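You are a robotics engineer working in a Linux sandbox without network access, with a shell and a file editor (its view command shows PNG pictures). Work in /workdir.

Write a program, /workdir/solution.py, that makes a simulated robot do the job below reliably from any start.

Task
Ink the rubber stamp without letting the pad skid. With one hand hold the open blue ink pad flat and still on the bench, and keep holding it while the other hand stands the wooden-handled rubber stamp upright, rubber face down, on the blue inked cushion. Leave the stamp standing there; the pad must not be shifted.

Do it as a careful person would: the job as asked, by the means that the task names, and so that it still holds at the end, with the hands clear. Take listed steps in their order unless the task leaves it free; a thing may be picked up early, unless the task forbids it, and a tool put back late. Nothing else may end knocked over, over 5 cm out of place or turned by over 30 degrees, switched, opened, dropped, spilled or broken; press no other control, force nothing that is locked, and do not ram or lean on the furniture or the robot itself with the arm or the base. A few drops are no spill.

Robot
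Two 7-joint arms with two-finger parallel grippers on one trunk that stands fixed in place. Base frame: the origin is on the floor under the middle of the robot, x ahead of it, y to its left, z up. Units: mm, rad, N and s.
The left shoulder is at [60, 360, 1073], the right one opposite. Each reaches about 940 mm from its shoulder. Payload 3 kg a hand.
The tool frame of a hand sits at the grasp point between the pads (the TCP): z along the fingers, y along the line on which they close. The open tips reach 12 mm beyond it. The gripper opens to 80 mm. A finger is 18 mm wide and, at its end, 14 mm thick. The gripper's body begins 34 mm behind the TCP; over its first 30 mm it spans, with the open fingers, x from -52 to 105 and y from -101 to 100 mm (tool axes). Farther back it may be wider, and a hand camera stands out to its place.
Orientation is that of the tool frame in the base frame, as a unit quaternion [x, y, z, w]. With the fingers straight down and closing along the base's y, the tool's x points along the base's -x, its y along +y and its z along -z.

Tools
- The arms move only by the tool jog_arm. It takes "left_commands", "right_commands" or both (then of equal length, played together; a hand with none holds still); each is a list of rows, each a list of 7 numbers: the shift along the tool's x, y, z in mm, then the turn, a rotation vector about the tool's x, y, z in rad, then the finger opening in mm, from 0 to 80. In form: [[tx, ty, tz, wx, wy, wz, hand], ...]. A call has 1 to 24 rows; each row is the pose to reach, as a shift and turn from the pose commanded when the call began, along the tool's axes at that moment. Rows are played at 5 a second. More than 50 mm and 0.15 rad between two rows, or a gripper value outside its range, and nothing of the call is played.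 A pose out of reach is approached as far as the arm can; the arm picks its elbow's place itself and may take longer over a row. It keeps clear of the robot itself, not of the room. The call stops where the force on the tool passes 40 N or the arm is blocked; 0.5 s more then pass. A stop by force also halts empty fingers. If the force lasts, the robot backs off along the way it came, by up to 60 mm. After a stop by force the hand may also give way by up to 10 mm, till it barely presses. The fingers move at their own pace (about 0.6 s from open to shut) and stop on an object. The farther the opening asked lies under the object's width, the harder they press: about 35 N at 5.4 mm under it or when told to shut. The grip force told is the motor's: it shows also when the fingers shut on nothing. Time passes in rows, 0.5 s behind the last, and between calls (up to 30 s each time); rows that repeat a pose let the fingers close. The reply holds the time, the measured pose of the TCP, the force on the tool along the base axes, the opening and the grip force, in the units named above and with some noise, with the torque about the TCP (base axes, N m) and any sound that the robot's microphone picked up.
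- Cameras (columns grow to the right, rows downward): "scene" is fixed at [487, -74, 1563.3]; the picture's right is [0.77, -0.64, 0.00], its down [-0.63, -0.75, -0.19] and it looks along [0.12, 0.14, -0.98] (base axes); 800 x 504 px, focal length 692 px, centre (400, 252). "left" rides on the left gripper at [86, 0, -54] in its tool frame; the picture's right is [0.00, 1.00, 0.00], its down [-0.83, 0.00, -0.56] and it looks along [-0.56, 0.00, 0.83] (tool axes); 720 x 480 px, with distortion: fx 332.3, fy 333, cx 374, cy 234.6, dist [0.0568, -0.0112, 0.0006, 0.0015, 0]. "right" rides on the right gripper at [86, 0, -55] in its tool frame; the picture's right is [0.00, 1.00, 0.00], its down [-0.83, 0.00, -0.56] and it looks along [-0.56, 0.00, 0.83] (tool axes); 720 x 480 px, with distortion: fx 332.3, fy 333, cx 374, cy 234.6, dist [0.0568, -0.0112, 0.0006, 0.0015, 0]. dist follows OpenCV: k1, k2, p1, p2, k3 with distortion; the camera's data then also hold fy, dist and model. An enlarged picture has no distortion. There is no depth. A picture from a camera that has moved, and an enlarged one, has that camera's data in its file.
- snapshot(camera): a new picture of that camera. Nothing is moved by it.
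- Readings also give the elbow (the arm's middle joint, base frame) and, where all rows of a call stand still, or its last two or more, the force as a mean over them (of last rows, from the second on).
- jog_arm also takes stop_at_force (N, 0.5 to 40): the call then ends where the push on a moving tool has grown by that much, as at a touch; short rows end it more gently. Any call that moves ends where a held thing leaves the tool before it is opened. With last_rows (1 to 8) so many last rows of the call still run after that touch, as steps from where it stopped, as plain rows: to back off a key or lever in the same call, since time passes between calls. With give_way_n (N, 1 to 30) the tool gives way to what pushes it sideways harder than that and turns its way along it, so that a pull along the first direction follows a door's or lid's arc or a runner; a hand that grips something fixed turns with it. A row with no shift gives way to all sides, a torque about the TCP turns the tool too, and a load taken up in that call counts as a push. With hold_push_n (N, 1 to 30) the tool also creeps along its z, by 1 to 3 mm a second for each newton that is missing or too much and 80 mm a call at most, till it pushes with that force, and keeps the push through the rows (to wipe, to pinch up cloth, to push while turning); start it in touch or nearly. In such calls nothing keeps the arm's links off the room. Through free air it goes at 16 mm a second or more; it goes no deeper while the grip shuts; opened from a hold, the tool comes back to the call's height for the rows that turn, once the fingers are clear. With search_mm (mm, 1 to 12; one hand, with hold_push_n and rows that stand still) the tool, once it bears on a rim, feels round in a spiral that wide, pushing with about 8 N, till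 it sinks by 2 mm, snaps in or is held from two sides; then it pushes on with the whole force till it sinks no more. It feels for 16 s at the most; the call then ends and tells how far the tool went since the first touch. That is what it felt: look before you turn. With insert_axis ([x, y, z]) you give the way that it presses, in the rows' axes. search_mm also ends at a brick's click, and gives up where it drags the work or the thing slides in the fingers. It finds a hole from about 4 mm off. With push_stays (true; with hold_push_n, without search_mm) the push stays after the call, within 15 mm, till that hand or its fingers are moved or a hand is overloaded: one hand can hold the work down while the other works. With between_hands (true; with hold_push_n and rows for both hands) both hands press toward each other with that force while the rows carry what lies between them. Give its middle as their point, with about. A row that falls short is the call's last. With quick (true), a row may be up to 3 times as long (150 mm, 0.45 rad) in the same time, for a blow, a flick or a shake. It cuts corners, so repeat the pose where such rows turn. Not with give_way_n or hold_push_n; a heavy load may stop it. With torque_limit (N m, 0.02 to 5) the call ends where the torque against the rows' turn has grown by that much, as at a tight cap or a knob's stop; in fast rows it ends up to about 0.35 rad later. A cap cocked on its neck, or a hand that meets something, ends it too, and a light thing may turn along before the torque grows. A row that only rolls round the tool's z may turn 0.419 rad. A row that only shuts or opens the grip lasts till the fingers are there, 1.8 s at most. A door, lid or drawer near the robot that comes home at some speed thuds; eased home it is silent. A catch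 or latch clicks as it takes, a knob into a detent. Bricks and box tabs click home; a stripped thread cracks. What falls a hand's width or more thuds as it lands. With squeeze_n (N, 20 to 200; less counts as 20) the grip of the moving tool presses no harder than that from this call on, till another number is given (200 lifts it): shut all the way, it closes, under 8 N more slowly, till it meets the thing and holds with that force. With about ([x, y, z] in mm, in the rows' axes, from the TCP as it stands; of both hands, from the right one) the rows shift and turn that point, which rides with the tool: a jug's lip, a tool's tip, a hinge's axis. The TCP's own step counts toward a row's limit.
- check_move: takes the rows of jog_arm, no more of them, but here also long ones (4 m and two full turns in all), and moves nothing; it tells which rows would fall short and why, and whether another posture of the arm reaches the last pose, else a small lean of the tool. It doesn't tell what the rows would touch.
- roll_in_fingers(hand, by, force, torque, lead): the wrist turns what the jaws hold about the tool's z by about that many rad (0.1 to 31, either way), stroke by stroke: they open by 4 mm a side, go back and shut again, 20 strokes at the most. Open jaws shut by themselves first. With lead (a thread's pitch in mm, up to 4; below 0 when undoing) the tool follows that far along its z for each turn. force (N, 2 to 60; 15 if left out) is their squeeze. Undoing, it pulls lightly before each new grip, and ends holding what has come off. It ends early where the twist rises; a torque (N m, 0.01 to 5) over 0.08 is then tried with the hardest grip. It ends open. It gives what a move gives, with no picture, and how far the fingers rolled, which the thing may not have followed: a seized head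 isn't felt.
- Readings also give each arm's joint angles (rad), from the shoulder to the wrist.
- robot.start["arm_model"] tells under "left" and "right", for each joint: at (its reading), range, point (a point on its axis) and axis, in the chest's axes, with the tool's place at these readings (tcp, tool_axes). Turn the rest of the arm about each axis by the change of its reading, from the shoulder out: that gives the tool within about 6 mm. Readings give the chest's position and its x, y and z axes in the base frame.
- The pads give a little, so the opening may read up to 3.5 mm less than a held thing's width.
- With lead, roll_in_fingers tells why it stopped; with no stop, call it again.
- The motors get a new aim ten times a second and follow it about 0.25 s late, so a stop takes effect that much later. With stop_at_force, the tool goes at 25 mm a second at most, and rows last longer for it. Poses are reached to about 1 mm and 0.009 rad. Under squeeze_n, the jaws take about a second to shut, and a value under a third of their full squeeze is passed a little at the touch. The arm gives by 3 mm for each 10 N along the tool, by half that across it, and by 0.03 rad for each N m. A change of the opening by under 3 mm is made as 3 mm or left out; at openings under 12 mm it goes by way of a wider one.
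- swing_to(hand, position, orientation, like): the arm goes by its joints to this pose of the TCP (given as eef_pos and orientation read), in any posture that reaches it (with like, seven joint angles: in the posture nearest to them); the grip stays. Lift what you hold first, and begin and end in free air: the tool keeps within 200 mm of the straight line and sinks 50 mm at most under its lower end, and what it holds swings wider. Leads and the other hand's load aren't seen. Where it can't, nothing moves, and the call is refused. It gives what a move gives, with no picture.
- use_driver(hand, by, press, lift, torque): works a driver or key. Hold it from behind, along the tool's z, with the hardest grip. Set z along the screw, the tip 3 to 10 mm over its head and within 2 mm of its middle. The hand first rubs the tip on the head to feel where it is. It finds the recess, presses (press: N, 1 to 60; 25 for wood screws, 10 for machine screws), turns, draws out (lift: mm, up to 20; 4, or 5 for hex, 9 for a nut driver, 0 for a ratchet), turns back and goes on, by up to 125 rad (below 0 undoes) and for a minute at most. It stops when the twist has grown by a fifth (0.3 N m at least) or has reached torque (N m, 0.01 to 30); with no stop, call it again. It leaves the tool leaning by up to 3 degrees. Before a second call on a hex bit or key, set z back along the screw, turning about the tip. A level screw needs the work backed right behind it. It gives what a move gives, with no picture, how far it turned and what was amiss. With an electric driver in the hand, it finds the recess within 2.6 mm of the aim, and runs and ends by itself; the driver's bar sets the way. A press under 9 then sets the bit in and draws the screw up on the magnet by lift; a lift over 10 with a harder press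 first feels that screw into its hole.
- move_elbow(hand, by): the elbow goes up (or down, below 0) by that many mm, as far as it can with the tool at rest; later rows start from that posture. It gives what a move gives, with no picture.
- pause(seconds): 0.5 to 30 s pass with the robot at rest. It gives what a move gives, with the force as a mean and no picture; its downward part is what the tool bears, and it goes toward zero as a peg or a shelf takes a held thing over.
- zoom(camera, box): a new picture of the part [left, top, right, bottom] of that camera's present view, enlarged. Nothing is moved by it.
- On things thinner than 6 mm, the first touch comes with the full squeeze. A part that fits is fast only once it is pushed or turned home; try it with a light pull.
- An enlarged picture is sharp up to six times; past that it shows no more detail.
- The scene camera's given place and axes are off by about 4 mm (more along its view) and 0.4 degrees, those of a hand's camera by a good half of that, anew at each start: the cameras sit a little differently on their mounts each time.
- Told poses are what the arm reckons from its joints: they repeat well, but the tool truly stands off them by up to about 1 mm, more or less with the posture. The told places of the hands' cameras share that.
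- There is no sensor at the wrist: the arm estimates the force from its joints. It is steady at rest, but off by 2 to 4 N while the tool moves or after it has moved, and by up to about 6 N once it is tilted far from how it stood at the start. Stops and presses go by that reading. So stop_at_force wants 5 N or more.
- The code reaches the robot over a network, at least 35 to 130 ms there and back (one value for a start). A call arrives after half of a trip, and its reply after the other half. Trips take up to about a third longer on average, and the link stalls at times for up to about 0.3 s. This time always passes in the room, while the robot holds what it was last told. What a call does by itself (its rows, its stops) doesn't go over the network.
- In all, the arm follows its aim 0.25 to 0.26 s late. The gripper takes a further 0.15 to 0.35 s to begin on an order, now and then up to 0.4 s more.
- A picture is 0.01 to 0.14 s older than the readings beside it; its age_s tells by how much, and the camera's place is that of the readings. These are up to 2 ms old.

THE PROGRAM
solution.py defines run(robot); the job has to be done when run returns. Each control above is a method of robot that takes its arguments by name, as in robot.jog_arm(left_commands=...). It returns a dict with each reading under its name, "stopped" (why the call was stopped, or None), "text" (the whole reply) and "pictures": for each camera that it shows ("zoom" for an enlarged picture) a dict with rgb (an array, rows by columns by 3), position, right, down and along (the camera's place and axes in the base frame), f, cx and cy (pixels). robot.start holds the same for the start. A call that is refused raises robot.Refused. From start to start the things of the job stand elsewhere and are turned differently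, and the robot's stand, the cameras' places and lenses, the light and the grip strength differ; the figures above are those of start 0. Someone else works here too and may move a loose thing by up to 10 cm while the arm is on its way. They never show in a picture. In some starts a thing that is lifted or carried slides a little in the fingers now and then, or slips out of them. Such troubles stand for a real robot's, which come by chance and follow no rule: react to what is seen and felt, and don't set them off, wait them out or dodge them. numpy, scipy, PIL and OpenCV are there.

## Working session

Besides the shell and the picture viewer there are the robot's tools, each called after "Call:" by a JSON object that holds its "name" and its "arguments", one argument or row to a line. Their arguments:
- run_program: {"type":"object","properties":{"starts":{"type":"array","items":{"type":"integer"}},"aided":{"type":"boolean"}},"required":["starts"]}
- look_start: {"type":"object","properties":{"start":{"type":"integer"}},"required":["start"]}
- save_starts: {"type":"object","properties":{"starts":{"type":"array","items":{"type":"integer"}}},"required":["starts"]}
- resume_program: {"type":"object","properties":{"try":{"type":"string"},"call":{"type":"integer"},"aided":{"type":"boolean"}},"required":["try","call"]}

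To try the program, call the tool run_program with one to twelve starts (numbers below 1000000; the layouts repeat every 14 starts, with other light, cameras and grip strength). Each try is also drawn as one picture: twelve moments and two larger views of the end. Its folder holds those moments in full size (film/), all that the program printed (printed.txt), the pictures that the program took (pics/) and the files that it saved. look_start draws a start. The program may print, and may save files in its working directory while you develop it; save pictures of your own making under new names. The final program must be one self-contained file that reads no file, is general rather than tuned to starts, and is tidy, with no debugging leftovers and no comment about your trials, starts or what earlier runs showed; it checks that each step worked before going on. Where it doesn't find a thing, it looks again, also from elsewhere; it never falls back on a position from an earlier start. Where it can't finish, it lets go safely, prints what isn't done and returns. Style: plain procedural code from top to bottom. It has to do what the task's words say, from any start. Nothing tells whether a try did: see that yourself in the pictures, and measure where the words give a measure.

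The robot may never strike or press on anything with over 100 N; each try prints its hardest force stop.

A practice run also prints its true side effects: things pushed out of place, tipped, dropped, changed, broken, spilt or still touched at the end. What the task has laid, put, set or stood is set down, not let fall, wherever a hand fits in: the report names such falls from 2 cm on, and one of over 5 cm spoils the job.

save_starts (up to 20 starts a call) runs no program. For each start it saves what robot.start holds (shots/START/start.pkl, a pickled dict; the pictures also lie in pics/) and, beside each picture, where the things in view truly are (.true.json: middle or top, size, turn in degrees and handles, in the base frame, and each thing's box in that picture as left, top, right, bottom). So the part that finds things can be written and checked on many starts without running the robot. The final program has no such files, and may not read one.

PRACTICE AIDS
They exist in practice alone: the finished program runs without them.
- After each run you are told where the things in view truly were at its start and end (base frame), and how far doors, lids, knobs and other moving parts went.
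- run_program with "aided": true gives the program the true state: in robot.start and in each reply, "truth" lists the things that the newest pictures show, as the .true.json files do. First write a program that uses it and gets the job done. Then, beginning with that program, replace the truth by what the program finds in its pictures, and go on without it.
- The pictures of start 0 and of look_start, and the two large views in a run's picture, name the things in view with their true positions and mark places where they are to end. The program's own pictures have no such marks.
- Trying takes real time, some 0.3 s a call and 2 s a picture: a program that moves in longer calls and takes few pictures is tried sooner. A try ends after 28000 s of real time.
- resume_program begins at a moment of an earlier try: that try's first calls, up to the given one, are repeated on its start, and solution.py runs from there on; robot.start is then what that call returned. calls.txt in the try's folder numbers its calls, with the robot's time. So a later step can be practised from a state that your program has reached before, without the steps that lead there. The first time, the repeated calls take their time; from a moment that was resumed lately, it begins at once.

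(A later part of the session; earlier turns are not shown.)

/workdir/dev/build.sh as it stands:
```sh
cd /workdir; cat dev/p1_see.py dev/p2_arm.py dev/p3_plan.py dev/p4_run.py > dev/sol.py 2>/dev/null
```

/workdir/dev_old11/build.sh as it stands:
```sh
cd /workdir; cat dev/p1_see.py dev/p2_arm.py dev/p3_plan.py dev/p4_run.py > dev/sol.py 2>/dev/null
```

Call:
{"name": "run_program", "arguments": {
  "starts": [253,265,252,254,255,261,264,266,267,268,271,272],
  "aided": true
}}

```text
start 253: the program ran to its end; ended at 305 s after 108 calls; force stops 0; side effects: none; picture: runs/067_start253/film.png
truly, at the start (base frame, mm): ink pad middle [715.0, 26.0, 728.0], turned 88.0 degrees; rubber stamp middle [726.0, 158.0, 759.0], turned 64.0 degrees; ink pad top [751.0, 25.0, 734.0], turned 88.0 degrees; marker pen middle [850.0, -260.0, 729.0], turned 0.0 degrees; based vacuum jug middle [733.0, -498.0, 841.0], turned 78.0 degrees; jug lid middle [729.0, -519.0, 729.0], turned to 0.0 degrees (shut 0.0, open 70.0)
truly, at the end (base frame, mm): ink pad middle [715.0, 26.0, 728.0], turned 88.0 degrees; rubber stamp middle [751.0, 34.0, 773.0], turned -91.0 degrees; ink pad top [751.0, 24.0, 734.0], turned 88.0 degrees; jug base middle [728.0, -522.0, 960.0], turned 78.0 degrees; based vacuum jug middle [733.0, -498.0, 841.0], turned 78.0 degrees; jug lid middle [729.0, -519.0, 729.0], turned to 0.0 degrees (shut 0.0, open 70.0)
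truly, parts that move: jug lid turns from 0 (shut) to 70 (open) degrees: 0 at the start, 0 to 0 on the way, 0 at the end
Setback: test drop
Done: the stamp stands on the cushion.

start 265: the program ran to its end; ended at 169 s after 64 calls; force stops 0; side effects: none; picture: runs/067_start265/film.png
truly, at the start (base frame, mm): ink pad middle [714.0, -38.0, 728.0], turned 34.0 degrees; rubber stamp middle [725.0, 104.0, 759.0], turned 11.0 degrees; ink pad top [735.0, -68.0, 734.0], turned 34.0 degrees; based vacuum jug middle [733.0, -498.0, 841.0], turned 78.0 degrees; marker pen middle [850.0, -260.0, 729.0], turned 0.0 degrees; jug lid middle [729.0, -519.0, 729.0], turned to 0.0 degrees (shut 0.0, open 70.0)
truly, at the end (base frame, mm): ink pad middle [715.0, -39.0, 728.0], turned 34.0 degrees; rubber stamp middle [731.0, -64.0, 773.0], turned -155.0 degrees; ink pad top [735.0, -68.0, 734.0], turned 34.0 degrees; jug base middle [728.0, -522.0, 960.0], turned 78.0 degrees; based vacuum jug middle [733.0, -498.0, 841.0], turned 78.0 degrees; jug lid middle [729.0, -519.0, 729.0], turned to 0.0 degrees (shut 0.0, open 70.0)
truly, parts that move: jug lid turns from 0 (shut) to 70 (open) degrees: 0 at the start, 0 to 0 on the way, 0 at the end
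Setback: test drop
Done: the stamp stands on the cushion.

start 252: the program ran to its end; ended at 389 s after 130 calls; force stops 0; side effects: none; picture: runs/067_start252/film.png
truly, at the start (base frame, mm): ink pad middle [605.0, 35.0, 728.0], turned 11.0 degrees; rubber stamp middle [762.0, 11.0, 759.0], turned 49.0 degrees; ink pad top [612.0, -1.0, 734.0], turned 11.0 degrees; marker pen middle [750.0, -260.0, 729.0], turned 0.0 degrees; based vacuum jug middle [633.0, -498.0, 841.0], turned 78.0 degrees; jug lid middle [629.0, -519.0, 729.0], turned to 0.0 degrees (shut 0.0, open 70.0)
truly, at the end (base frame, mm): ink pad middle [606.0, 35.0, 728.0], turned 11.0 degrees; rubber stamp middle [614.0, 1.0, 773.0], turned -167.0 degrees; ink pad top [613.0, -1.0, 734.0], turned 11.0 degrees; jug base middle [628.0, -522.0, 960.0], turned 78.0 degrees; based vacuum jug middle [633.0, -498.0, 841.0], turned 78.0 degrees; jug lid middle [629.0, -519.0, 729.0], turned to 0.0 degrees (shut 0.0, open 70.0); socket wrench middle [638.0, -688.0, 756.0], turned -136.0 degrees
truly, parts that move: jug lid turns from 0 (shut) to 70 (open) degrees: 0 at the start, 0 to 0 on the way, 0 at the end
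Setback: test drop
Setback: the stamp isn't where it was
Setback: the left hand didn't get where it should (stopped in row 2 (left hand): the force on the tool changed by as much as was asked; the commanded pose now lies on the row's line, as far along as the tool got)
Setback: the stamp didn't meet the bench
Setback: there is no way for both hands to work at the pad, as things lie
Done: the stamp stands on the cushion.

start 254: the program ran to its end; ended at 196 s after 66 calls; force stops 0; side effects: none; picture: runs/067_start254/film.png
truly, at the start (base frame, mm): ink pad middle [790.0, -49.0, 728.0], turned -89.0 degrees; rubber stamp middle [706.0, 73.0, 759.0], turned -74.0 degrees; ink pad top [754.0, -49.0, 734.0], turned -89.0 degrees; marker pen middle [800.0, -310.0, 729.0], turned 0.0 degrees; baseless vacuum jug middle [992.0, 542.0, 841.0], turned 30.0 degrees
truly, at the end (base frame, mm): ink pad middle [733.0, -80.0, 728.0], turned -89.0 degrees; rubber stamp middle [697.0, -71.0, 773.0], turned -87.0 degrees; ink pad top [697.0, -80.0, 734.0], turned -89.0 degrees; jug base middle [678.0, -572.0, 960.0], turned 78.0 degrees; based vacuum jug middle [683.0, -548.0, 841.0], turned 78.0 degrees; jug lid middle [679.0, -569.0, 729.0], turned to 0.0 degrees (shut 0.0, open 70.0)
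truly, parts that move: jug lid turns from 0 (shut) to 70 (open) degrees: 0 at the start, 0 to 0 on the way, 0 at the end
Setback: test drop
Setback: the pad isn't where it was
Done: the stamp stands on the cushion.

start 255: the program ran to its end; ended at 398 s after 135 calls; force stops 0; side effects: none; picture: runs/067_start255/film.png
truly, at the start (base frame, mm): ink pad middle [709.0, -118.0, 728.0], turned -64.0 degrees; rubber stamp middle [678.0, 46.0, 759.0], turned -131.0 degrees; ink pad top [676.0, -134.0, 734.0], turned -64.0 degrees; based vacuum jug middle [683.0, -548.0, 841.0], turned 78.0 degrees; jug lid middle [679.0, -569.0, 729.0], turned to 0.0 degrees (shut 0.0, open 70.0); marker pen middle [800.0, -310.0, 729.0], turned 0.0 degrees; socket wrench middle [688.0, -738.0, 756.0], turned -136.0 degrees
truly, at the end (base frame, mm): ink pad middle [711.0, -117.0, 728.0], turned -63.0 degrees; rubber stamp middle [677.0, -136.0, 773.0], turned -62.0 degrees; ink pad top [679.0, -133.0, 734.0], turned -63.0 degrees; jug base middle [678.0, -572.0, 960.0], turned 78.0 degrees; based vacuum jug middle [683.0, -548.0, 841.0], turned 78.0 degrees; jug lid middle [679.0, -569.0, 729.0], turned to 0.0 degrees (shut 0.0, open 70.0)
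truly, parts that move: jug lid turns from 0 (shut) to 70 (open) degrees: 0 at the start, 0 to 0 on the way, 0 at the end
Setback: test drop
Setback: the stamp isn't between the fingers
Done: the stamp stands on the cushion.

start 261: the program ran to its end; ended at 135 s after 54 calls; force stops 0; side effects: none; picture: runs/067_start261/film.png
truly, at the start (base frame, mm): ink pad middle [729.0, -18.0, 728.0], turned 107.0 degrees; rubber stamp middle [681.0, 209.0, 759.0], turned 120.0 degrees; ink pad top [764.0, -7.0, 734.0], turned 107.0 degrees; marker pen middle [800.0, -260.0, 729.0], turned 0.0 degrees; based vacuum jug middle [683.0, -498.0, 841.0], turned 78.0 degrees; jug lid middle [679.0, -519.0, 729.0], turned to 0.0 degrees (shut 0.0, open 70.0)
truly, at the end (base frame, mm): ink pad middle [729.0, -18.0, 728.0], turned 107.0 degrees; rubber stamp middle [765.0, -8.0, 773.0], turned 108.0 degrees; ink pad top [763.0, -7.0, 734.0], turned 107.0 degrees; jug base middle [678.0, -522.0, 960.0], turned 78.0 degrees; based vacuum jug middle [683.0, -498.0, 841.0], turned 78.0 degrees; jug lid middle [679.0, -519.0, 729.0], turned to 0.0 degrees (shut 0.0, open 70.0)
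truly, parts that move: jug lid turns from 0 (shut) to 70 (open) degrees: 0 at the start, 0 to 0 on the way, 0 at the end
Setback: test drop
Done: the stamp stands on the cushion.

start 264: the program ran to its end; ended at 296 s after 101 calls; force stops 0; side effects: none; picture: runs/067_start264/film.png
truly, at the start (base frame, mm): ink pad middle [792.0, -76.0, 728.0], turned 86.0 degrees; rubber stamp middle [619.0, 197.0, 759.0], turned 3.0 degrees; ink pad top [828.0, -78.0, 734.0], turned 86.0 degrees; jug base middle [628.0, -522.0, 960.0], turned 78.0 degrees; marker pen middle [750.0, -260.0, 729.0], turned 0.0 degrees; based vacuum jug middle [633.0, -498.0, 841.0], turned 78.0 degrees; jug lid middle [629.0, -519.0, 729.0], turned to 0.0 degrees (shut 0.0, open 70.0)
truly, at the end (base frame, mm): ink pad middle [792.0, -76.0, 728.0], turned 87.0 degrees; rubber stamp middle [828.0, -91.0, 773.0], turned 86.0 degrees; ink pad top [828.0, -78.0, 734.0], turned 87.0 degrees; jug base middle [628.0, -522.0, 960.0], turned 78.0 degrees; based vacuum jug middle [633.0, -498.0, 841.0], turned 78.0 degrees; jug lid middle [629.0, -519.0, 729.0], turned to 0.0 degrees (shut 0.0, open 70.0); socket wrench middle [638.0, -688.0, 756.0], turned -136.0 degrees
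truly, parts that move: jug lid turns from 0 (shut) to 70 (open) degrees: 0 at the start, 0 to 0 on the way, 0 at the end
Setback: test drop
Setback: the stamp isn't between the fingers
Done: the stamp stands on the cushion.

start 266: the program ran to its end; ended at 202 s after 74 calls; force stops 0; side effects: none; picture: runs/067_start266/film.png
truly, at the start (base frame, mm): ink pad middle [605.0, 35.0, 728.0], turned 11.0 degrees; rubber stamp middle [762.0, 11.0, 759.0], turned 49.0 degrees; ink pad top [612.0, -1.0, 734.0], turned 11.0 degrees; marker pen middle [750.0, -260.0, 729.0], turned 0.0 degrees; based vacuum jug middle [633.0, -498.0, 841.0], turned 78.0 degrees; jug lid middle [629.0, -519.0, 729.0], turned to 0.0 degrees (shut 0.0, open 70.0)
truly, at the end (base frame, mm): ink pad middle [662.0, 54.0, 728.0], turned 19.0 degrees; rubber stamp middle [673.0, 21.0, 773.0], turned 18.0 degrees; ink pad top [674.0, 20.0, 734.0], turned 19.0 degrees; jug base middle [628.0, -522.0, 960.0], turned 78.0 degrees; based vacuum jug middle [633.0, -498.0, 841.0], turned 78.0 degrees; jug lid middle [629.0, -519.0, 729.0], turned to 0.0 degrees (shut 0.0, open 70.0); socket wrench middle [638.0, -688.0, 756.0], turned -136.0 degrees
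truly, parts that move: jug lid turns from 0 (shut) to 70 (open) degrees: 0 at the start, 0 to 0 on the way, 0 at the end
Setback: test drop
Setback: the pad isn't where it was
Done: the stamp stands on the cushion.

start 267: the program ran to its end; ended at 256 s after 89 calls; force stops 0; side effects: none; picture: runs/067_start267/film.png
truly, at the start (base frame, mm): ink pad middle [715.0, 26.0, 728.0], turned 88.0 degrees; rubber stamp middle [726.0, 158.0, 759.0], turned 64.0 degrees; ink pad top [751.0, 25.0, 734.0], turned 88.0 degrees; marker pen middle [850.0, -260.0, 729.0], turned 0.0 degrees
truly, at the end (base frame, mm): ink pad middle [813.0, 30.0, 728.0], turned 90.0 degrees; rubber stamp middle [850.0, 39.0, 773.0], turned 90.0 degrees; ink pad top [849.0, 30.0, 734.0], turned 90.0 degrees; jug base middle [728.0, -522.0, 960.0], turned 78.0 degrees; based vacuum jug middle [733.0, -498.0, 841.0], turned 78.0 degrees; jug lid middle [729.0, -519.0, 729.0], turned to 0.0 degrees (shut 0.0, open 70.0)
truly, parts that move: jug lid turns from 0 (shut) to 70 (open) degrees: 0 at the start, 0 to 0 on the way, 0 at the end
Setback: test drop
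Setback: the pad isn't where it was
Done: the stamp stands on the cushion.

start 268: the program ran to its end; ended at 315 s after 95 calls; force stops 0; side effects: none; picture: runs/067_start268/film.png
truly, at the start (base frame, mm): ink pad middle [790.0, -49.0, 728.0], turned -89.0 degrees; rubber stamp middle [706.0, 73.0, 759.0], turned -74.0 degrees; ink pad top [754.0, -50.0, 734.0], turned -89.0 degrees; marker pen middle [800.0, -310.0, 729.0], turned 0.0 degrees; based vacuum jug middle [683.0, -548.0, 841.0], turned 78.0 degrees; jug lid middle [679.0, -569.0, 729.0], turned to 0.0 degrees (shut 0.0, open 70.0)
truly, at the end (base frame, mm): ink pad middle [790.0, -50.0, 728.0], turned -89.0 degrees; rubber stamp middle [753.0, -39.0, 773.0], turned 90.0 degrees; ink pad top [754.0, -50.0, 734.0], turned -89.0 degrees; jug base middle [678.0, -572.0, 960.0], turned 78.0 degrees; based vacuum jug middle [683.0, -548.0, 841.0], turned 78.0 degrees; jug lid middle [679.0, -569.0, 729.0], turned to 0.0 degrees (shut 0.0, open 70.0)
truly, parts that move: jug lid turns from 0 (shut) to 70 (open) degrees: 0 at the start, 0 to 0 on the way, 0 at the end
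Setback: test drop
Setback: the stamp isn't where it was
Done: the stamp stands on the cushion.

start 271: the program ran to its end; ended at 125 s after 50 calls; force stops 0; side effects: none; picture: runs/067_start271/film.png
truly, at the start (base frame, mm): ink pad middle [770.0, -71.0, 728.0], turned 113.0 degrees; rubber stamp middle [760.0, 218.0, 759.0], turned 158.0 degrees; ink pad top [803.0, -57.0, 734.0], turned 113.0 degrees; marker pen middle [800.0, -310.0, 729.0], turned 0.0 degrees; based vacuum jug middle [683.0, -548.0, 841.0], turned 78.0 degrees; jug lid middle [679.0, -569.0, 729.0], turned to 0.0 degrees (shut 0.0, open 70.0)
truly, at the end (base frame, mm): ink pad middle [771.0, -71.0, 728.0], turned 113.0 degrees; rubber stamp middle [801.0, -48.0, 773.0], turned 114.0 degrees; ink pad top [804.0, -56.0, 734.0], turned 113.0 degrees; jug base middle [678.0, -572.0, 960.0], turned 78.0 degrees; based vacuum jug middle [683.0, -548.0, 841.0], turned 78.0 degrees; jug lid middle [679.0, -569.0, 729.0], turned to 0.0 degrees (shut 0.0, open 70.0)
truly, parts that move: jug lid turns from 0 (shut) to 70 (open) degrees: 0 at the start, 0 to 0 on the way, 0 at the end
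Setback: the stamp isn't between the fingers
Done: the stamp stands on the cushion.

start 272: the program ran to its end; ended at 324 s after 108 calls; force stops 0; side effects: none; picture: runs/067_start272/film.png
truly, at the start (base frame, mm): ink pad middle [680.0, -55.0, 728.0], turned 85.0 degrees; rubber stamp middle [832.0, 172.0, 759.0], turned 108.0 degrees; ink pad top [716.0, -58.0, 734.0], turned 85.0 degrees; jug base middle [678.0, -472.0, 960.0], turned 78.0 degrees; based vacuum jug middle [683.0, -448.0, 841.0], turned 78.0 degrees; jug lid middle [679.0, -469.0, 729.0], turned to 0.0 degrees (shut 0.0, open 70.0); marker pen middle [800.0, -210.0, 729.0], turned 0.0 degrees; socket wrench middle [688.0, -638.0, 756.0], turned -136.0 degrees
truly, at the end (base frame, mm): ink pad middle [741.0, -96.0, 728.0], turned 86.0 degrees; rubber stamp middle [779.0, -99.0, 773.0], turned -94.0 degrees; ink pad top [777.0, -98.0, 734.0], turned 86.0 degrees; jug base middle [678.0, -472.0, 960.0], turned 78.0 degrees; based vacuum jug middle [683.0, -448.0, 841.0], turned 78.0 degrees; jug lid middle [679.0, -469.0, 729.0], turned to 0.0 degrees (shut 0.0, open 70.0); socket wrench middle [688.0, -638.0, 756.0], turned -136.0 degrees
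truly, parts that move: jug lid turns from 0 (shut) to 70 (open) degrees: 0 at the start, 0 to 0 on the way, 0 at the end
Setback: test drop
Setback: the pad isn't where it was
Done: the stamp stands on the cushion.
```

```bash
cd /workdir; cut -c1-210 runs/067_start252/log.txt | sed -n 14,140p
```

```text
[9] 42.9 r n4 [766.6 10.3 813.0] F[1.2 -0.1 -0.6] w30.0 g23.0 q[0.2 1.2 0.5 1.0 -0.1 0.9 -1.3]    
[10] 46.5 r n15 [726.5 -40.8 811.7] F[0.8 1.9 -0.6] w30.0 g23.1 q[-0.3 1.2 0.8 1.4 0.3 0.8 -1.4]    
[11] 48.3 r n3 [726.5 -40.8 812.0] F[1.1 1.3 0.2] w79.8 g0.1 q[-0.3 1.2 0.8 1.4 0.3 0.7 -1.4]    
Setback: test drop
[12] 50.1 r n6 [726.0 -41.7 937.3] F[0.2 -0.1 0.9] w79.8 g0.0 q[-0.4 0.9 0.9 1.5 0.3 0.8 -1.3]    
[13] 54.8 r n20 [429.4 -448.9 1048.2] F[0.4 -0.9 1.3] w79.8 g0.0 q[-1.0 -0.7 0.7 2.6 0.5 1.1 -0.6]    
[14] 56.9 r n0 [430.0 -450.2 1049.9] F[0.5 -0.2 0.5] w79.8 g0.0 q[-0.2 -0.5 0.0 2.6 0.0 1.0 -0.2] {'hand': 'right'}   
    fit06 scene blue [614.4   1.2 720. ] yaw 11 tilt 0.0 c 0.94 moved [-0.1 -0.   0.8] sight 0.99 err [2.4 2.2 0. ] yaw 0.4
    fit07 left blue [612.2  -0.8 719.2] yaw 12 tilt 0.0 c 0.95 moved [-0.2 -0.2 -0.1] sight 0.51 err [ 0.2  0.2 -0.8] yaw 1.1
    fit08 right blue [608.8  -8.6 720.3] yaw 12 tilt 0.0 c 0.95 moved [-1.1  1.8  1. ] sight 0.40 err [-3.2 -7.6  0.3] yaw 0.6
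[18] 64.1 l n7 [519.9 220.8 1050.5] F[-0.4 0.6 -0.9] w80.0 g0.0 q[0.2 -0.2 0.1 2.3 0.0 1.0 0.3]    
[19] 66.4 r n7 [520.7 -219.2 1049.0] F[-0.2 -0.2 3.5] w79.8 g0.1 q[-0.0 -0.2 0.3 2.3 0.1 1.0 0.2]    
    fit09 scene blue [614.4   1.2 720. ] yaw 11 tilt 0.0 c 0.94 moved [-0.1 -0.   0.8] sight 0.99 err [2.4 2.2 0. ] yaw 0.4
    fit10 left blue [612.2  -0.8 719.2] yaw 12 tilt 0.0 c 0.95 moved [-0.2 -0.2 -0.1] sight 0.51 err [ 0.2  0.2 -0.8] yaw 1.1
    fit11 right blue [608.8  -8.6 720.3] yaw 12 tilt 0.0 c 0.95 moved [-1.1  1.8  1. ] sight 0.40 err [-3.2 -7.6  0.3] yaw 0.6
    fit12 left blue [612.   -1.4 718.8] yaw 12 tilt 0.0 c 0.94 moved [ 0.3 -0.3 -0.5] sight 0.79 err [ 0.  -0.4 -1.2] yaw 0.6
    fit13 right blue [610.6  -7.7 721. ] yaw 12 tilt 0.0 c 0.94 moved [-0.6 -1.   1.8] sight 0.80 err [-1.4 -6.7  1. ] yaw 0.5
[22] check: every row is in reach
STATE pad [614.   1. 719.] 11 stamp [714. -24. 735.] tilt 90 carrier None
PLAN right cost 83 pick [-66. -38.   1.] set [86. 50. 20.] hold [-49.  15.   0.] [-2. 89. 17.] goal [ 0.  0. 14.] aside [120.   0.   0.] bench 719.3
[23] 99.5 l n7 [429.9 449.0 1049.4] F[1.0 0.6 0.6] w80.0 g0.1 q[-0.0 -0.5 -0.2 2.6 -0.1 1.0 -0.1]    
[24] 103.9 r n19 [759.8 -98.0 792.0] F[0.1 -0.6 0.9] w79.8 g0.1 q[0.0 1.1 0.3 1.1 0.4 1.1 1.1]    
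    fit14 right wood [713.7 -24.4 735.3] yaw 36 tilt 90.0 c 0.00 moved [0. 0. 0.] err [-71.3 -60.9  -0.7] yaw 6 true tilt 89
Setback: the stamp isn't where it was
[26] 106.0 r n6 [759.3 -97.6 915.7] F[0.4 -1.7 -0.1] w79.8 g0.0 q[0.0 0.9 0.3 1.2 0.4 1.2 1.2]    
[27] 109.9 r n16 [430.9 -452.0 1048.8] F[0.8 1.6 0.8] w79.8 g0.2 q[-0.3 -0.5 0.1 2.6 0.1 1.0 -0.3]    
    fit15 scene blue [614.2   1.1 720.5] yaw 11 tilt 0.0 c 0.94 moved [-0.2  0.1  1.2] sight 0.99 err [2.2 2.1 0.5] yaw 0.4
    fit16 left blue [612.4  -1.5 718.8] yaw 12 tilt 0.0 c 0.95 moved [ 0.1 -0.6 -0.5] sight 0.52 err [ 0.4 -0.5 -1.2] yaw 1.1
    fit17 right blue [609.6  -8.4 720.2] yaw 11 tilt 0.0 c 0.95 moved [-1.2  3.2  0.9] sight 0.39 err [-2.4 -7.4  0.2] yaw 0.2
[31] 115.8 l n7 [519.7 220.4 1050.4] F[1.0 1.7 1.2] w80.0 g0.0 q[0.2 -0.2 0.1 2.3 0.0 1.0 0.3]    
[32] 118.6 r n7 [520.5 -221.2 1050.7] F[1.9 -0.8 0.3] w79.8 g0.1 q[-0.1 -0.2 0.4 2.3 0.1 1.0 0.2]    
    fit18 scene blue [614.2   1.1 720.5] yaw 11 tilt 0.0 c 0.94 moved [-0.2  0.1  1.2] sight 0.99 err [2.2 2.1 0.5] yaw 0.4
    fit19 left blue [612.4  -1.5 718.8] yaw 12 tilt 0.0 c 0.95 moved [ 0.1 -0.6 -0.5] sight 0.52 err [ 0.4 -0.5 -1.2] yaw 1.1
    fit20 right blue [609.6  -8.4 720.2] yaw 11 tilt 0.0 c 0.95 moved [-1.2  3.2  0.9] sight 0.39 err [-2.4 -7.4  0.2] yaw 0.2
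    fit21 left blue [611.7  -1.2 719.2] yaw 12 tilt 0.0 c 0.94 moved [ 0.2  0.  -0. ] sight 0.79 err [-0.3 -0.2 -0.8] yaw 0.6
    fit22 right blue [610.4  -7.5 721.3] yaw 12 tilt 0.0 c 0.94 moved [-0.9 -1.2  2.1] sight 0.80 err [-1.6 -6.5  1.3] yaw 0.8
[35] check: every row is in reach
STATE pad [614.   1. 719.] 11 stamp [790.  39. 735.] tilt 90 carrier None
PLAN restand left cost 204 pick [-55.  21.   4.] set [-130.   21.    4.] at [750. 150. 735.]
[36] 151.8 r n7 [429.9 -449.4 1050.2] F[0.5 0.3 0.4] w79.8 g0.0 q[-0.3 -0.5 0.1 2.6 0.1 1.0 -0.3]    
[37] 155.3 l n14 [807.0 -0.9 794.9] F[-0.2 3.7 3.2] w80.0 g0.1 q[0.3 1.2 0.3 1.1 -0.2 0.6 -0.5]    
    fit23 left wood [790.7  43.3 733.4] yaw 30 tilt 90.0 c 0.94 moved [ 0.4  4.6 -1.9] err [-0.8  2.5 -2.6] yaw 0 true tilt 89
[39] 157.9 l n5 [820.1 -7.0 754.5] F[-1.0 2.1 2.6] w80.0 g0.0 q[0.3 1.4 0.3 0.8 -0.2 0.6 -0.5] {'stop_at_force': 9}   
    fit24 left wood [791.7  43.1 733.8] yaw 30 tilt 90.0 c 0.96 moved [ 1.  -0.2  0.4] err [ 0.1  2.3 -2.2] yaw -0 true tilt 89
[41] 159.7 l n3 [820.2 -7.3 753.9] F[-0.7 1.3 1.3] w40.0 g0.0 q[0.3 1.4 0.3 0.8 -0.2 0.6 -0.5]    
[42] 160.9 l n3 [820.5 -7.6 751.4] F[-0.5 1.1 1.5] w40.0 g0.0 q[0.3 1.4 0.3 0.8 -0.2 0.6 -0.5] {'stop_at_force': 9} stopped in row 2 (left hand): the force on the tool changed by as much as w  
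Setback: the left hand didn't get where it should (stopped in row 2 (left hand): the force on the tool changed by as much as was asked; the commanded pose now lies on the row's line, as far along as the tool go
[43] 162.9 l n6 [820.6 -6.7 876.7] F[0.0 1.4 1.7] w40.0 g0.1 q[0.3 1.1 0.3 1.0 -0.2 0.7 -0.5]    
[44] 167.1 l n18 [428.7 448.8 1047.8] F[0.7 0.8 -0.1] w80.0 g0.1 q[-0.2 -0.5 -0.0 2.6 -0.0 1.0 -0.2]    
    fit25 scene blue [614.4   1.2 720. ] yaw 11 tilt 0.0 c 0.94 moved [-0.1 -0.   0.7] sight 0.99 err [ 2.4  2.2 -0. ] yaw 0.5
    fit26 left blue [612.7  -1.4 718.7] yaw 12 tilt 0.0 c 0.95 moved [ 0.3 -0.7 -0.6] sight 0.51 err [ 0.7 -0.4 -1.3] yaw 1.0
    fit27 right blue [606.7 -12.7 723.5] yaw 14 tilt 0.0 c 0.93 moved [-10.3  10.4   4.2] sight 0.51 err [ -5.3 -11.7   3.5] yaw 2.9
[48] 172.5 l n7 [520.1 219.7 1049.5] F[-0.1 -1.0 1.1] w80.0 g0.1 q[-0.0 -0.2 0.3 2.3 0.1 1.0 0.3]    
[49] 175.4 r n7 [519.0 -220.5 1050.4] F[1.0 0.8 1.5] w79.8 g0.1 q[-0.1 -0.2 0.4 2.3 0.1 1.0 0.2]    
    fit28 scene blue [614.4   1.2 720. ] yaw 11 tilt 0.0 c 0.94 moved [-0.1 -0.   0.7] sight 0.99 err [ 2.4  2.2 -0. ] yaw 0.5
    fit29 left blue [612.7  -1.4 718.7] yaw 12 tilt 0.0 c 0.95 moved [ 0.3 -0.7 -0.6] sight 0.51 err [ 0.7 -0.4 -1.3] yaw 1.0
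    fit30 right blue [606.7 -12.7 723.5] yaw 14 tilt 0.0 c 0.93 moved [-10.3  10.4   4.2] sight 0.51 err [ -5.3 -11.7   3.5] yaw 2.9
    fit31 left blue [611.8  -1.1 718.9] yaw 12 tilt 0.0 c 0.94 moved [ 0.3 -0.1 -0.4] sight 0.79 err [-0.2 -0.1 -1.1] yaw 0.8
    fit32 right blue [610.5  -7.7 720.9] yaw 12 tilt 0.0 c 0.94 moved [-0.5 -1.   1.6] sight 0.80 err [-1.5 -6.7  0.9] yaw 0.6
[52] check: left hand would fall short: row 6, 7, 8, 9, 10, 11, 12 (row 6: the arm is stretched; short by 79.0 mm and 2.705 rad; another posture of the arm reaches the last pose)
[53] check: every row is in reach
STATE pad [614.   1. 719.] 11 stamp [790.  38. 735.] tilt 90 carrier None
PLAN restand left cost 304 pick [-54.  21.   4.] set [-99.  21.   4.] at [750. 150. 735.]
[54] 208.6 r n7 [430.5 -449.9 1051.2] F[1.2 -0.7 1.3] w79.8 g0.1 q[-0.3 -0.5 0.1 2.6 0.0 1.0 -0.3]    
[55] 212.2 l n14 [807.4 -0.5 794.2] F[-0.3 2.1 1.0] w80.0 g0.0 q[0.2 1.2 0.4 1.1 -0.3 0.6 -0.4]    
    fit33 left wood [790.8  43.4 734.4] yaw 30 tilt 90.0 c 0.94 moved [ 0.9  5.7 -0.9] err [-1.   2.5 -1.6] yaw -0 true tilt 89
[57] 214.8 l n5 [820.3 -6.9 755.2] F[0.7 1.2 0.3] w80.0 g0.1 q[0.2 1.4 0.4 0.8 -0.3 0.6 -0.4] {'stop_at_force': 9}   
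    fit34 left wood [791.6  43.2 733.8] yaw 30 tilt 90.0 c 0.96 moved [ 0.8 -0.2 -0.6] err [-0.1  2.3 -2.2] yaw -0 true tilt 89
[59] 216.7 l n3 [820.4 -6.7 755.1] F[-1.5 0.9 0.8] w40.0 g0.0 q[0.2 1.4 0.4 0.8 -0.3 0.6 -0.4]    
[60] 218.5 l n3 [820.6 -6.8 737.1] F[-0.9 2.1 1.7] w40.0 g0.1 q[0.3 1.4 0.4 0.8 -0.3 0.6 -0.5] {'stop_at_force': 9} stopped in row 3 (left hand): the force on the tool changed by as much as w  
[61] 220.1 l n3 [820.7 -6.9 737.2] F[-1.1 1.8 1.8] w30.0 g22.5 q[0.3 1.4 0.4 0.8 -0.3 0.6 -0.5]    
[62] 221.9 l n6 [820.5 -7.3 782.1] F[-0.4 1.3 -0.2] w30.0 g23.2 q[0.2 1.3 0.4 0.9 -0.3 0.6 -0.4]    
[63] 224.3 l n9 [734.0 93.8 783.1] F[-0.6 0.7 1.2] w29.8 g22.8 q[-0.3 1.1 0.7 1.5 -0.4 0.6 -1.3]    
[64] 225.3 l n2 [735.7 94.1 784.5] F[-1.3 0.9 0.8] w29.8 g22.7 q[-0.3 1.1 0.7 1.5 -0.4 0.6 -1.3]    
    fit35 left wood [729.8 139.1 791.7] yaw -0 tilt 98.0 c 0.44 moved [-20.7 -11.   10.6] err [-9.6  2.5 26.3] yaw 17 true tilt 39
[66] 226.8 l n2 [735.5 93.7 785.6] F[-0.7 1.5 1.1] w29.8 g22.8 q[-0.3 1.1 0.7 1.5 -0.4 0.7 -1.3]    
    fit36 left wood [721.8 132.2 792.2] yaw 8 tilt 100.0 c 0.63 moved [-28.6 -17.5  10.1] err [-12.6  -2.1  25.5] yaw 26 true tilt 33
[68] 228.3 l n14 [735.3 93.9 784.6] F[0.0 2.1 1.6] w29.8 g22.0 q[-0.2 1.1 0.7 1.5 -0.4 0.7 -1.3] {'stop_at_force': 5} stopped in row 2 (left hand): the force on the tool changed by as much as w  
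[69] 229.6 l n14 [735.9 93.6 782.4] F[-3.3 1.1 -0.2] w30.0 g22.9 q[-0.2 1.1 0.7 1.5 -0.4 0.7 -1.3] {'stop_at_force': 5} stopped in row 3 (left hand): the force on the tool changed by as much as w  
[70] 230.8 l n14 [735.4 93.0 778.7] F[-0.3 1.1 -0.5] w30.0 g22.4 q[-0.2 1.1 0.7 1.5 -0.4 0.6 -1.3] {'stop_at_force': 5} stopped in row 3 (left hand): the force on the tool changed by as much as w  
[71] 232.0 l n14 [735.4 92.8 775.4] F[0.3 0.5 2.8] w30.0 g23.2 q[-0.2 1.1 0.7 1.5 -0.4 0.6 -1.3] {'stop_at_force': 5} stopped in row 3 (left hand): the force on the tool changed by as much as w  
Setback: the stamp didn't meet the bench
    fit37 scene blue [614.3   1.1 720. ] yaw 11 tilt 0.0 c 0.94 moved [-0.1 -0.   0.7] sight 0.99 err [ 2.3  2.1 -0. ] yaw 0.2
    fit38 left blue [622.8   5.  721.1] yaw 14 tilt 0.0 c 0.51 moved [ 1.2 -1.4  1.8] sight 0.21 err [10.8  6.   1.1] yaw 2.6
    fit39 right blue [608.8  -8.6 720.2] yaw 12 tilt 0.0 c 0.95 moved [-1.4  2.1  1. ] sight 0.39 err [-3.2 -7.6  0.2] yaw 0.7
STATE pad [614.   1. 719.] 11 stamp [722. 131. 782.] tilt 100 carrier left
PLAN none
[75] 265.1 l n14 [734.7 93.4 744.1] F[1.7 1.7 3.0] w29.5 g23.2 q[-0.2 1.2 0.7 1.5 -0.4 0.6 -1.3] {'stop_at_force': 5} stopped in row 10 (left hand): the force on the tool changed by as much as   
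[76] 266.4 l n14 [735.7 93.4 744.2] F[-0.1 1.9 2.5] w29.5 g22.7 q[-0.2 1.2 0.7 1.5 -0.4 0.6 -1.3] {'stop_at_force': 5} stopped in row 3 (left hand): the force on the tool changed by as much as w  
[77] 268.0 l n3 [735.7 93.4 744.2] F[-0.3 1.7 1.9] w55.5 g0.1 q[-0.2 1.2 0.7 1.5 -0.4 0.6 -1.3]    
[78] 269.8 l n6 [735.3 93.6 869.0] F[-1.3 1.5 1.4] w55.5 g0.0 q[-0.3 0.9 0.8 1.6 -0.3 0.8 -1.3]    
[79] 274.2 l n19 [432.2 450.1 1051.7] F[1.2 0.4 0.3] w79.5 g0.0 q[-0.9 -0.6 0.6 2.6 0.3 1.1 -0.5]    
[80] 276.0 l n0 [430.2 449.8 1050.2] F[1.0 1.2 0.2] w79.5 g0.0 q[-0.2 -0.5 0.0 2.6 0.0 1.0 -0.2] {'hand': 'left'}   
Setback: there is no way for both hands to work at the pad, as things lie
    fit40 scene blue [614.4   1.2 720. ] yaw 11 tilt 0.0 c 0.94 moved [-0.1 -0.   0.7] sight 0.99 err [ 2.4  2.2 -0. ] yaw 0.4
    fit41 left blue [612.5  -1.4 719.2] yaw 12 tilt 0.0 c 0.95 moved [-0.1 -0.4 -0. ] sight 0.53 err [ 0.5 -0.4 -0.8] yaw 1.2
    fit42 right blue [608.6  -8.8 720.4] yaw 12 tilt 0.0 c 0.95 moved [-1.5  2.5  1.1] sight 0.40 err [-3.4 -7.8  0.4] yaw 0.8
[84] 281.6 l n7 [519.8 219.6 1049.2] F[-0.7 2.4 0.2] w79.5 g0.0 q[-0.0 -0.2 0.3 2.3 0.1 1.0 0.2]    
[85] 284.4 r n7 [520.0 -221.0 1050.3] F[1.2 1.3 0.1] w79.8 g0.1 q[-0.1 -0.2 0.4 2.3 0.1 1.0 0.2]    
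    fit43 scene blue [614.4   1.2 720. ] yaw 11 tilt 0.0 c 0.94 moved [-0.1 -0.   0.7] sight 0.99 err [ 2.4  2.2 -0. ] yaw 0.4
    fit44 left blue [612.5  -1.4 719.2] yaw 12 tilt 0.0 c 0.95 moved [-0.1 -0.4 -0. ] sight 0.53 err [ 0.5 -0.4 -0.8] yaw 1.2
    fit45 right blue [608.6  -8.8 720.4] yaw 12 tilt 0.0 c 0.95 moved [-1.5  2.5  1.1] sight 0.40 err [-3.4 -7.8  0.4] yaw 0.8
    fit46 left blue [612.1  -1.3 718.9] yaw 12 tilt 0.0 c 0.94 moved [ 0.3 -0.2 -0.4] sight 0.79 err [ 0.1 -0.3 -1.1] yaw 0.5
    fit47 right blue [610.5  -7.4 720.9] yaw 12 tilt 0.0 c 0.94 moved [-0.8 -1.   1.6] sight 0.80 err [-1.5 -6.4  0.9] yaw 0.8
[88] check: every row is in reach
STATE pad [614.   1. 719.] 11 stamp [752. 144. 735.] tilt 90 carrier None
PLAN right cost 107 pick [-107.  -40.   -0.] set [101.  50.   0.] hold [-49.  15.   0.] [-2. 89. 17.] goal [ 0.  0. 14.] aside [  60. -104.    0.] bench 719.3
[89] 316.8 l n7 [429.6 449.9 1051.1] F[0.6 0.2 0.7] w79.5 g0.0 q[-0.2 -0.5 -0.0 2.6 -0.0 1.0 -0.2]    
[90] 322.2 r n24 [729.7 68.6 811.8] F[2.6 -1.0 0.4] w79.8 g0.0 q[0.2 1.0 0.4 1.4 0.5 0.3 1.8]    
[91] 323.1 r n1 [726.8 59.1 789.6] F[2.0 0.3 0.9] w79.8 g0.0 q[0.2 1.1 0.5 1.4 0.6 0.3 1.7]    
    fit48 right wood [748.5 144.1 739.5] yaw -17 tilt 90.0 c 0.93 moved [-3.9 -0.2  4.2] err [-4.2  1.9  3.5] yaw -0 true tilt 89
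[93] 325.5 r n4 [731.4 87.4 762.9] F[1.1 0.2 -0.4] w79.8 g0.0 q[0.3 1.2 0.4 1.3 0.5 0.3 1.8] {'stop_at_force': 9}   
    fit49 right wood [748.8 145.  737.6] yaw -17 tilt 90.0 c 0.92 moved [ 0.3  0.9 -2. ] err [-3.8  2.8  1.6] yaw -0 true tilt 89
[95] 327.7 r n3 [731.3 87.4 762.7] F[1.1 0.1 -0.5] w39.8 g0.0 q[0.3 1.2 0.4 1.3 0.5 0.3 1.8]    
[96] 329.3 r n3 [731.4 88.4 738.8] F[1.0 -0.3 -0.1] w39.8 g0.0 q[0.3 1.2 0.4 1.2 0.5 0.3 1.7] {'stop_at_force': 9}   
[97] 330.7 r n3 [731.4 88.3 738.8] F[1.0 -0.3 0.1] w30.0 g23.4 q[0.3 1.2 0.4 1.2 0.5 0.3 1.7]    
[98] 333.3 r n6 [731.3 88.9 784.9] F[0.6 -0.8 -0.5] w30.0 g23.4 q[0.3 1.1 0.4 1.3 0.5 0.3 1.8]    
[99] 338.7 r n24 [706.3 5.0 827.9] F[-0.1 -1.0 0.2] w30.0 g22.9 q[0.4 0.9 0.2 1.3 -0.2 0.9 0.9]    
[100] 344.1 r n24 [681.4 -81.8 808.8] F[0.5 -0.7 1.3] w30.0 g23.4 q[-0.6 1.2 1.0 1.9 -0.6 0.3 -0.9]    
[101] 346.2 r n6 [674.0 -104.1 811.7] F[0.0 1.4 0.2] w30.0 g23.5 q[-0.8 1.5 1.2 1.7 -0.6 0.8 -1.4]    
[102] 349.6 l n13 [595.6 87.8 860.0] F[0.4 2.6 1.5] w79.5 g0.0 q[0.2 0.4 0.3 2.2 -0.0 0.3 -0.4]    
    fit50 left blue [612.6  -1.1 717.1] yaw 12 tilt 0.0 c 0.96 moved [-1.8 -2.3 -2.1] sight 0.65 err [ 0.6 -0.1 -2.9] yaw 0.9
[104] 351.3 l n3 [593.6 86.4 781.8] F[-0.6 1.5 1.7] w79.5 g0.0 q[0.3 0.6 0.2 2.2 -0.1 0.1 -0.4]    
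    fit51 left blue [614.6  -5.5 716.1] yaw 12 tilt 0.0 c 0.96 moved [ 1.9 -4.3 -3.2] sight 0.34 err [ 2.6 -4.5 -3.9] yaw 1.4
[106] 353.6 l n3 [593.4 86.4 781.9] F[-0.7 1.4 2.0] w0.0 g18.2 q[0.3 0.6 0.2 2.2 -0.1 0.1 -0.4]    
    fit52 scene blue [614.4   1.2 719.7] yaw 11 tilt 0.0 c 0.94 moved [-0.1  6.6  0.4] sight 0.99 err [ 2.4  2.2 -0.3] yaw 0.4
[110] 355.6 l n2 [593.9 80.5 758.7] F[0.8 0.6 1.5] w0.0 g17.9 q[0.3 0.7 0.2 2.1 -0.1 0.1 -0.4]    
```

View /workdir/runs/067_start252/film.png

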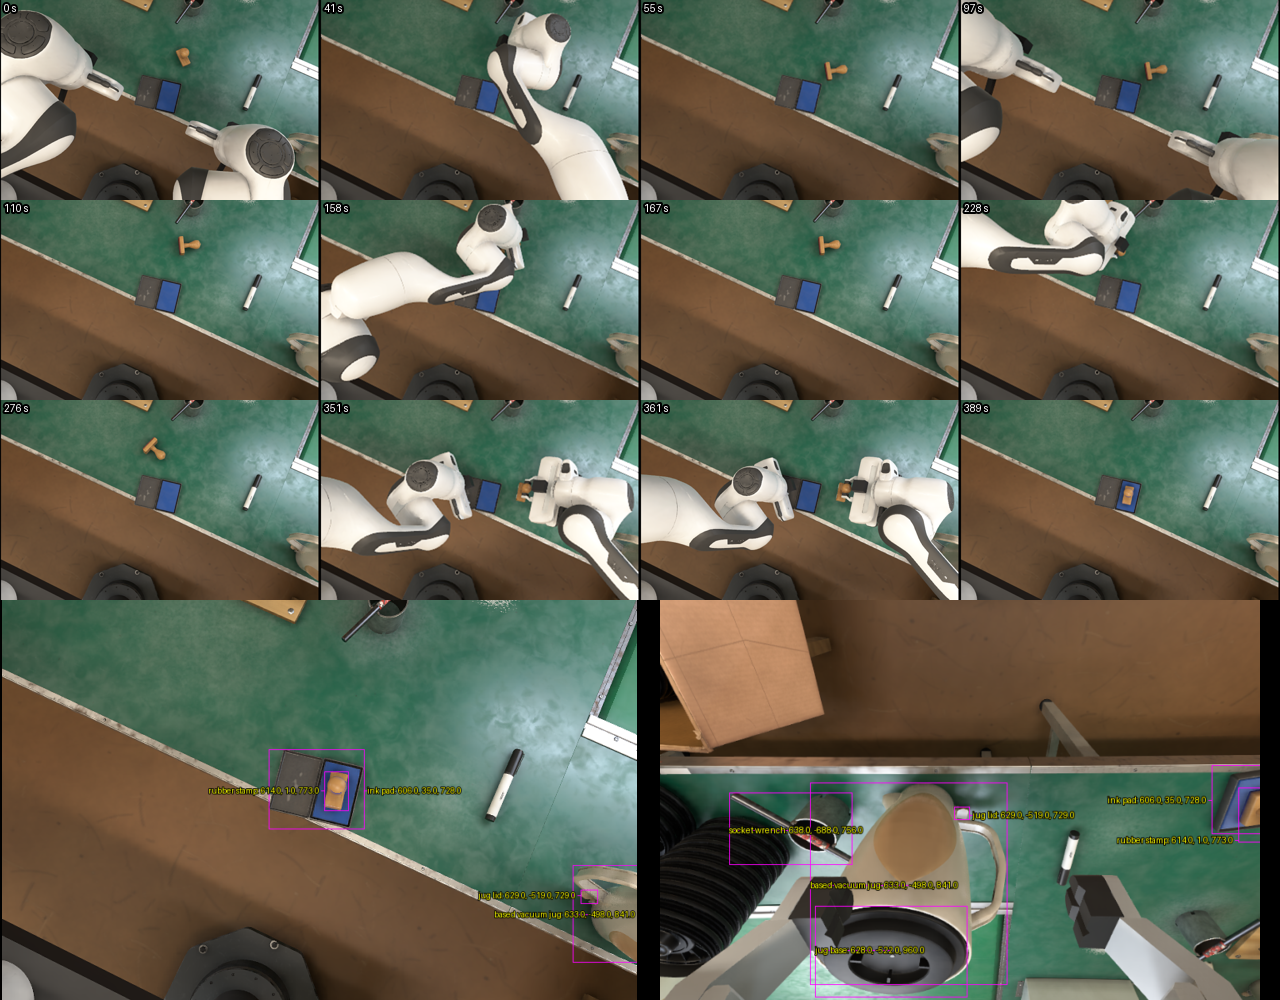

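```bash
cd /workdir; for s in 253 255 264 267 268 272; do echo == $s; grep -E "STATE|PLAN|Setback|fall short" runs/067_start$s/log.txt | cut -c1-170; done
```

```text
== 253
STATE pad [754.  25. 718.] 88 stamp [727. 159. 718.] tilt 0 carrier None
PLAN left cost 54 pick [-146.   20.    0.] set [-122.   20.    0.] hold [43. 24.  0.] [-36.  75.  18.] goal [10.  0. 14.] aside [  0. 120.   0.] bench 718.4
Setback: test drop
STATE pad [752.  26. 720.] 88 stamp [771. 152. 736.] tilt 90 carrier None
PLAN restand left cost 29 pick [-15.  22.  -0.] set [-120.   22.   -0.] at [780. 270. 736.]
STATE pad [752.  26. 720.] 88 stamp [782. 267. 736.] tilt 90 carrier None
PLAN restand left cost 52 pick [-123.  -40.   -0.] set [-105.   50.    0.] at [780. 150. 720.]
STATE pad [752.  26. 720.] 88 stamp [780. 148. 720.] tilt 0 carrier None
PLAN left cost 57 pick [-45.  20.   0.] set [-122.   20.    0.] hold [43. 24.  0.] [-36.  75.  18.] goal [10.  0. 14.] aside [  0. 120.   0.] bench 719.7
== 255
STATE pad [ 672. -133.  721.] -64 stamp [676.  44. 721.] tilt 0 carrier None
PLAN right cost 62 pick [-10.  20.   0.] set [56. 20.  0.] hold [-94.  24.   0.] [-37.  88.  18.] goal [ 0.  0. 14.] aside [  60. -104.    0.] bench 721.0
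Setback: test drop
[22] check: right hand would fall short: row 6, 7, 8, 9, 10, 11 (row 6: joint 7 at its end (1 is at the shoulder); short by 1.0 mm and 0.052 rad; another posture of the a
[23] check: right hand would fall short: row 6, 7, 8, 9, 10, 11, 12, 13, 14 (row 6: joint 2, 7 at its end (1 is at the shoulder); short by 3.0 mm and 0.14 rad; another po
[24] check: right hand would fall short: row 7, 8, 9, 10, 11, 12, 13, 14 (row 7: joint 2, 7 at its end (1 is at the shoulder); short by 31.0 mm and 0.035 rad; another pos
[25] check: right hand would fall short: row 6, 7, 8, 9, 10, 11 (row 6: joint 7 at its end (1 is at the shoulder); short by 2.0 mm and 0.105 rad; another posture of the a
[26] check: right hand would fall short: row 6, 7, 8, 9, 10, 11, 12, 13 (row 6: joint 2, 7 at its end (1 is at the shoulder); short by 5.0 mm and 0.262 rad; another postu
[27] check: right hand would fall short: row 8, 9, 10, 11 (row 8: joint 2, 7 at its end (1 is at the shoulder); short by 42.0 mm and 0.0 rad; another posture of the arm r
STATE pad [ 671. -132.  721.] -64 stamp [ 709. -225.  737.] tilt 90 carrier None
PLAN restand right cost 33 pick [45.  0. -0.] set [120.   0.  -0.] at [ 840. -240.  737.]
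STATE pad [ 674. -135.  721.] -64 stamp [ 841. -240.  737.] tilt 90 carrier None
PLAN restand right cost 69 pick [-61.  22.   0.] set [105. -68.   0.] at [ 750. -240.  721.]
Setback: the stamp isn't between the fingers
STATE pad [ 674. -133.  721.] -63 stamp [ 742. -255.  737.] tilt 90 carrier None
PLAN restand right cost 170 pick [-87.  22.   0.] set [-75. -68.   0.] at [720.  60. 721.]
STATE pad [ 673. -133.  721.] -63 stamp [721.  68. 721.] tilt 0 carrier None
PLAN right cost 67 pick [-12.  30.   0.] set [87. 30.  0.] hold [-93.  24.   0.] [-37.  88.  18.] goal [ 0.  0. 14.] aside [  60. -104.    0.] bench 721.3
== 264
STATE pad [827. -79. 733.] 87 stamp [609. 198. 733.] tilt 0 carrier None
PLAN right cost 74 pick [ 2. 30.  0.] set [87. 30.  0.] hold [-63.  24.   0.] [37. 88. 18.] goal [-10.   0.  14.] aside [-147.  -85.    0.] bench 733.4
Setback: test drop
STATE pad [829. -80. 720.] 86 stamp [709.   1. 736.] tilt 90 carrier None
PLAN restand right cost 75 pick [118.  22.   0.] set [150. -68.   0.] at [690.  60. 720.]
Setback: the stamp isn't between the fingers
STATE pad [829. -80. 720.] 87 stamp [659.  64. 736.] tilt 90 carrier None
PLAN restand left cost 60 pick [-57.  22.   0.] set [-105.  -68.    0.] at [690. 150. 720.]
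STATE pad [829. -79. 720.] 87 stamp [690. 148. 720.] tilt 0 carrier None
PLAN right cost 78 pick [-16.  30.   0.] set [87. 30.  0.] hold [-63.  24.   0.] [37. 88. 18.] goal [-10.   0.  14.] aside [-147.  -85.    0.] bench 719.8
== 267
STATE pad [751.  22. 719.] 88 stamp [725. 157. 719.] tilt 0 carrier None
PLAN left cost 68 pick [-146.   10.    0.] set [-122.   10.    0.] hold [58. 24.  0.] [-37.  74.  18.] goal [ 0.  0. 14.] aside [  0. 120.   0.] bench 719.3
Setback: test drop
STATE pad [751.  22. 720.] 88 stamp [785. 152. 720.] tilt 0 carrier None
PLAN left cost 58 pick [-107.   10.    0.] set [-107.   10.    0.] hold [58. 24.  0.] [-37.  74.  18.] goal [10.  0. 14.] aside [ 60. 104.   0.] bench 720.0
Setback: the pad isn't where it was
STATE pad [849.  29. 719.] 90 stamp [813. 137. 751.] tilt 1 carrier left
PLAN restand left cost 83 pick [-107.   10.    0.] set [-45.  10.  -0.] at [ 720. -120.  719.]
STATE pad [849.  29. 719.] 90 stamp [ 717. -121.  719.] tilt 0 carrier None
PLAN left cost 136 pick [-48.  20.  20.] set [-105.   20.   20.] hold [45. 24.  0.] [-36.  89.  18.] goal [10.  0. 14.] aside [-60. 104.   0.] bench 718.8
== 268
STATE pad [750. -47. 718.] -89 stamp [706.  73. 718.] tilt 0 carrier None
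PLAN left cost 86 pick [-45.  30.   0.] set [-59.  30.   0.] hold [106.  24. -12.] [38. 58. 20.] goal [-10.   0.  14.] aside [  0. 120.   0.] bench 717.8
Setback: test drop
STATE pad [751. -47. 716.] -89 stamp [708.  86. 732.] tilt 90 carrier None
PLAN restand left cost 68 pick [ 7. 22.  0.] set [ 75. -68.   0.] at [720. 180. 716.]
Setback: the stamp isn't where it was
STATE pad [750. -47. 716.] -89 stamp [733. 147. 732.] tilt 90 carrier None
PLAN restand left cost 63 pick [ 8. 22.  0.] set [-90. -68.   0.] at [720. 240. 716.]
STATE pad [751. -47. 716.] -89 stamp [722. 235. 716.] tilt 0 carrier None
PLAN left cost 93 pick [14. 30.  0.] set [-74.  30.   0.] hold [106.  24. -12.] [38. 58. 20.] goal [-10.   0.  14.] aside [  0. 170.   0.] bench 715.9
== 272
STATE pad [710. -53. 717.] 85 stamp [827. 180. 717.] tilt 0 carrier None
PLAN left cost 104 pick [ 78. -10.   0.] set [ 55. -10.   0.] hold [-5. 28.  0.] [-33.  92.  18.] goal [ 0.  0. 14.] aside [ 60. 104.   0.] bench 716.9
Setback: test drop
STATE pad [711. -53. 716.] 85 stamp [835. 147. 716.] tilt 0 carrier None
PLAN left cost 95 pick [37. 10.  0.] set [-155.   10.    0.] hold [-5. 28.  0.] [-33.  92.  18.] goal [10.  0. 14.] aside [  0. 170.   0.] bench 716.3
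Setback: the pad isn't where it was
STATE pad [772. -93. 717.] 85 stamp [713. 127. 749.] tilt 0 carrier left
PLAN restand left cost 107 pick [-155.   10.    0.] set [-240.   10.   -0.] at [660. 210. 717.]
STATE pad [772. -92. 717.] 85 stamp [661. 208. 717.] tilt 0 carrier None
PLAN restand left cost 29 pick [-46.   0.   0.] set [-15.   0.   0.] at [750.  90. 717.]
STATE pad [772. -92. 716.] 85 stamp [743.  96. 716.] tilt 0 carrier None
PLAN right cost 164 pick [75. 20. -0.] set [130.  20.  -0.] hold [-65.  24.   0.] [37. 74. 18.] goal [ 0.  0. 14.] aside [ -60. -104.    0.] bench 715.6
```

```bash
cd /workdir; sh dev/build.sh; cp dev/sol.py solution.py; cp dev/sol.py dev/final_v4.py; awk 'length>120' solution.py; python -m pyflakes solution.py 2>/dev/null; python -c "import solution"; grep -n -i -E "debug|test|open\(|imwrite|truth" solution.py; diff dev/final_v3.py solution.py | grep -c '^>'
```

```text
29
```

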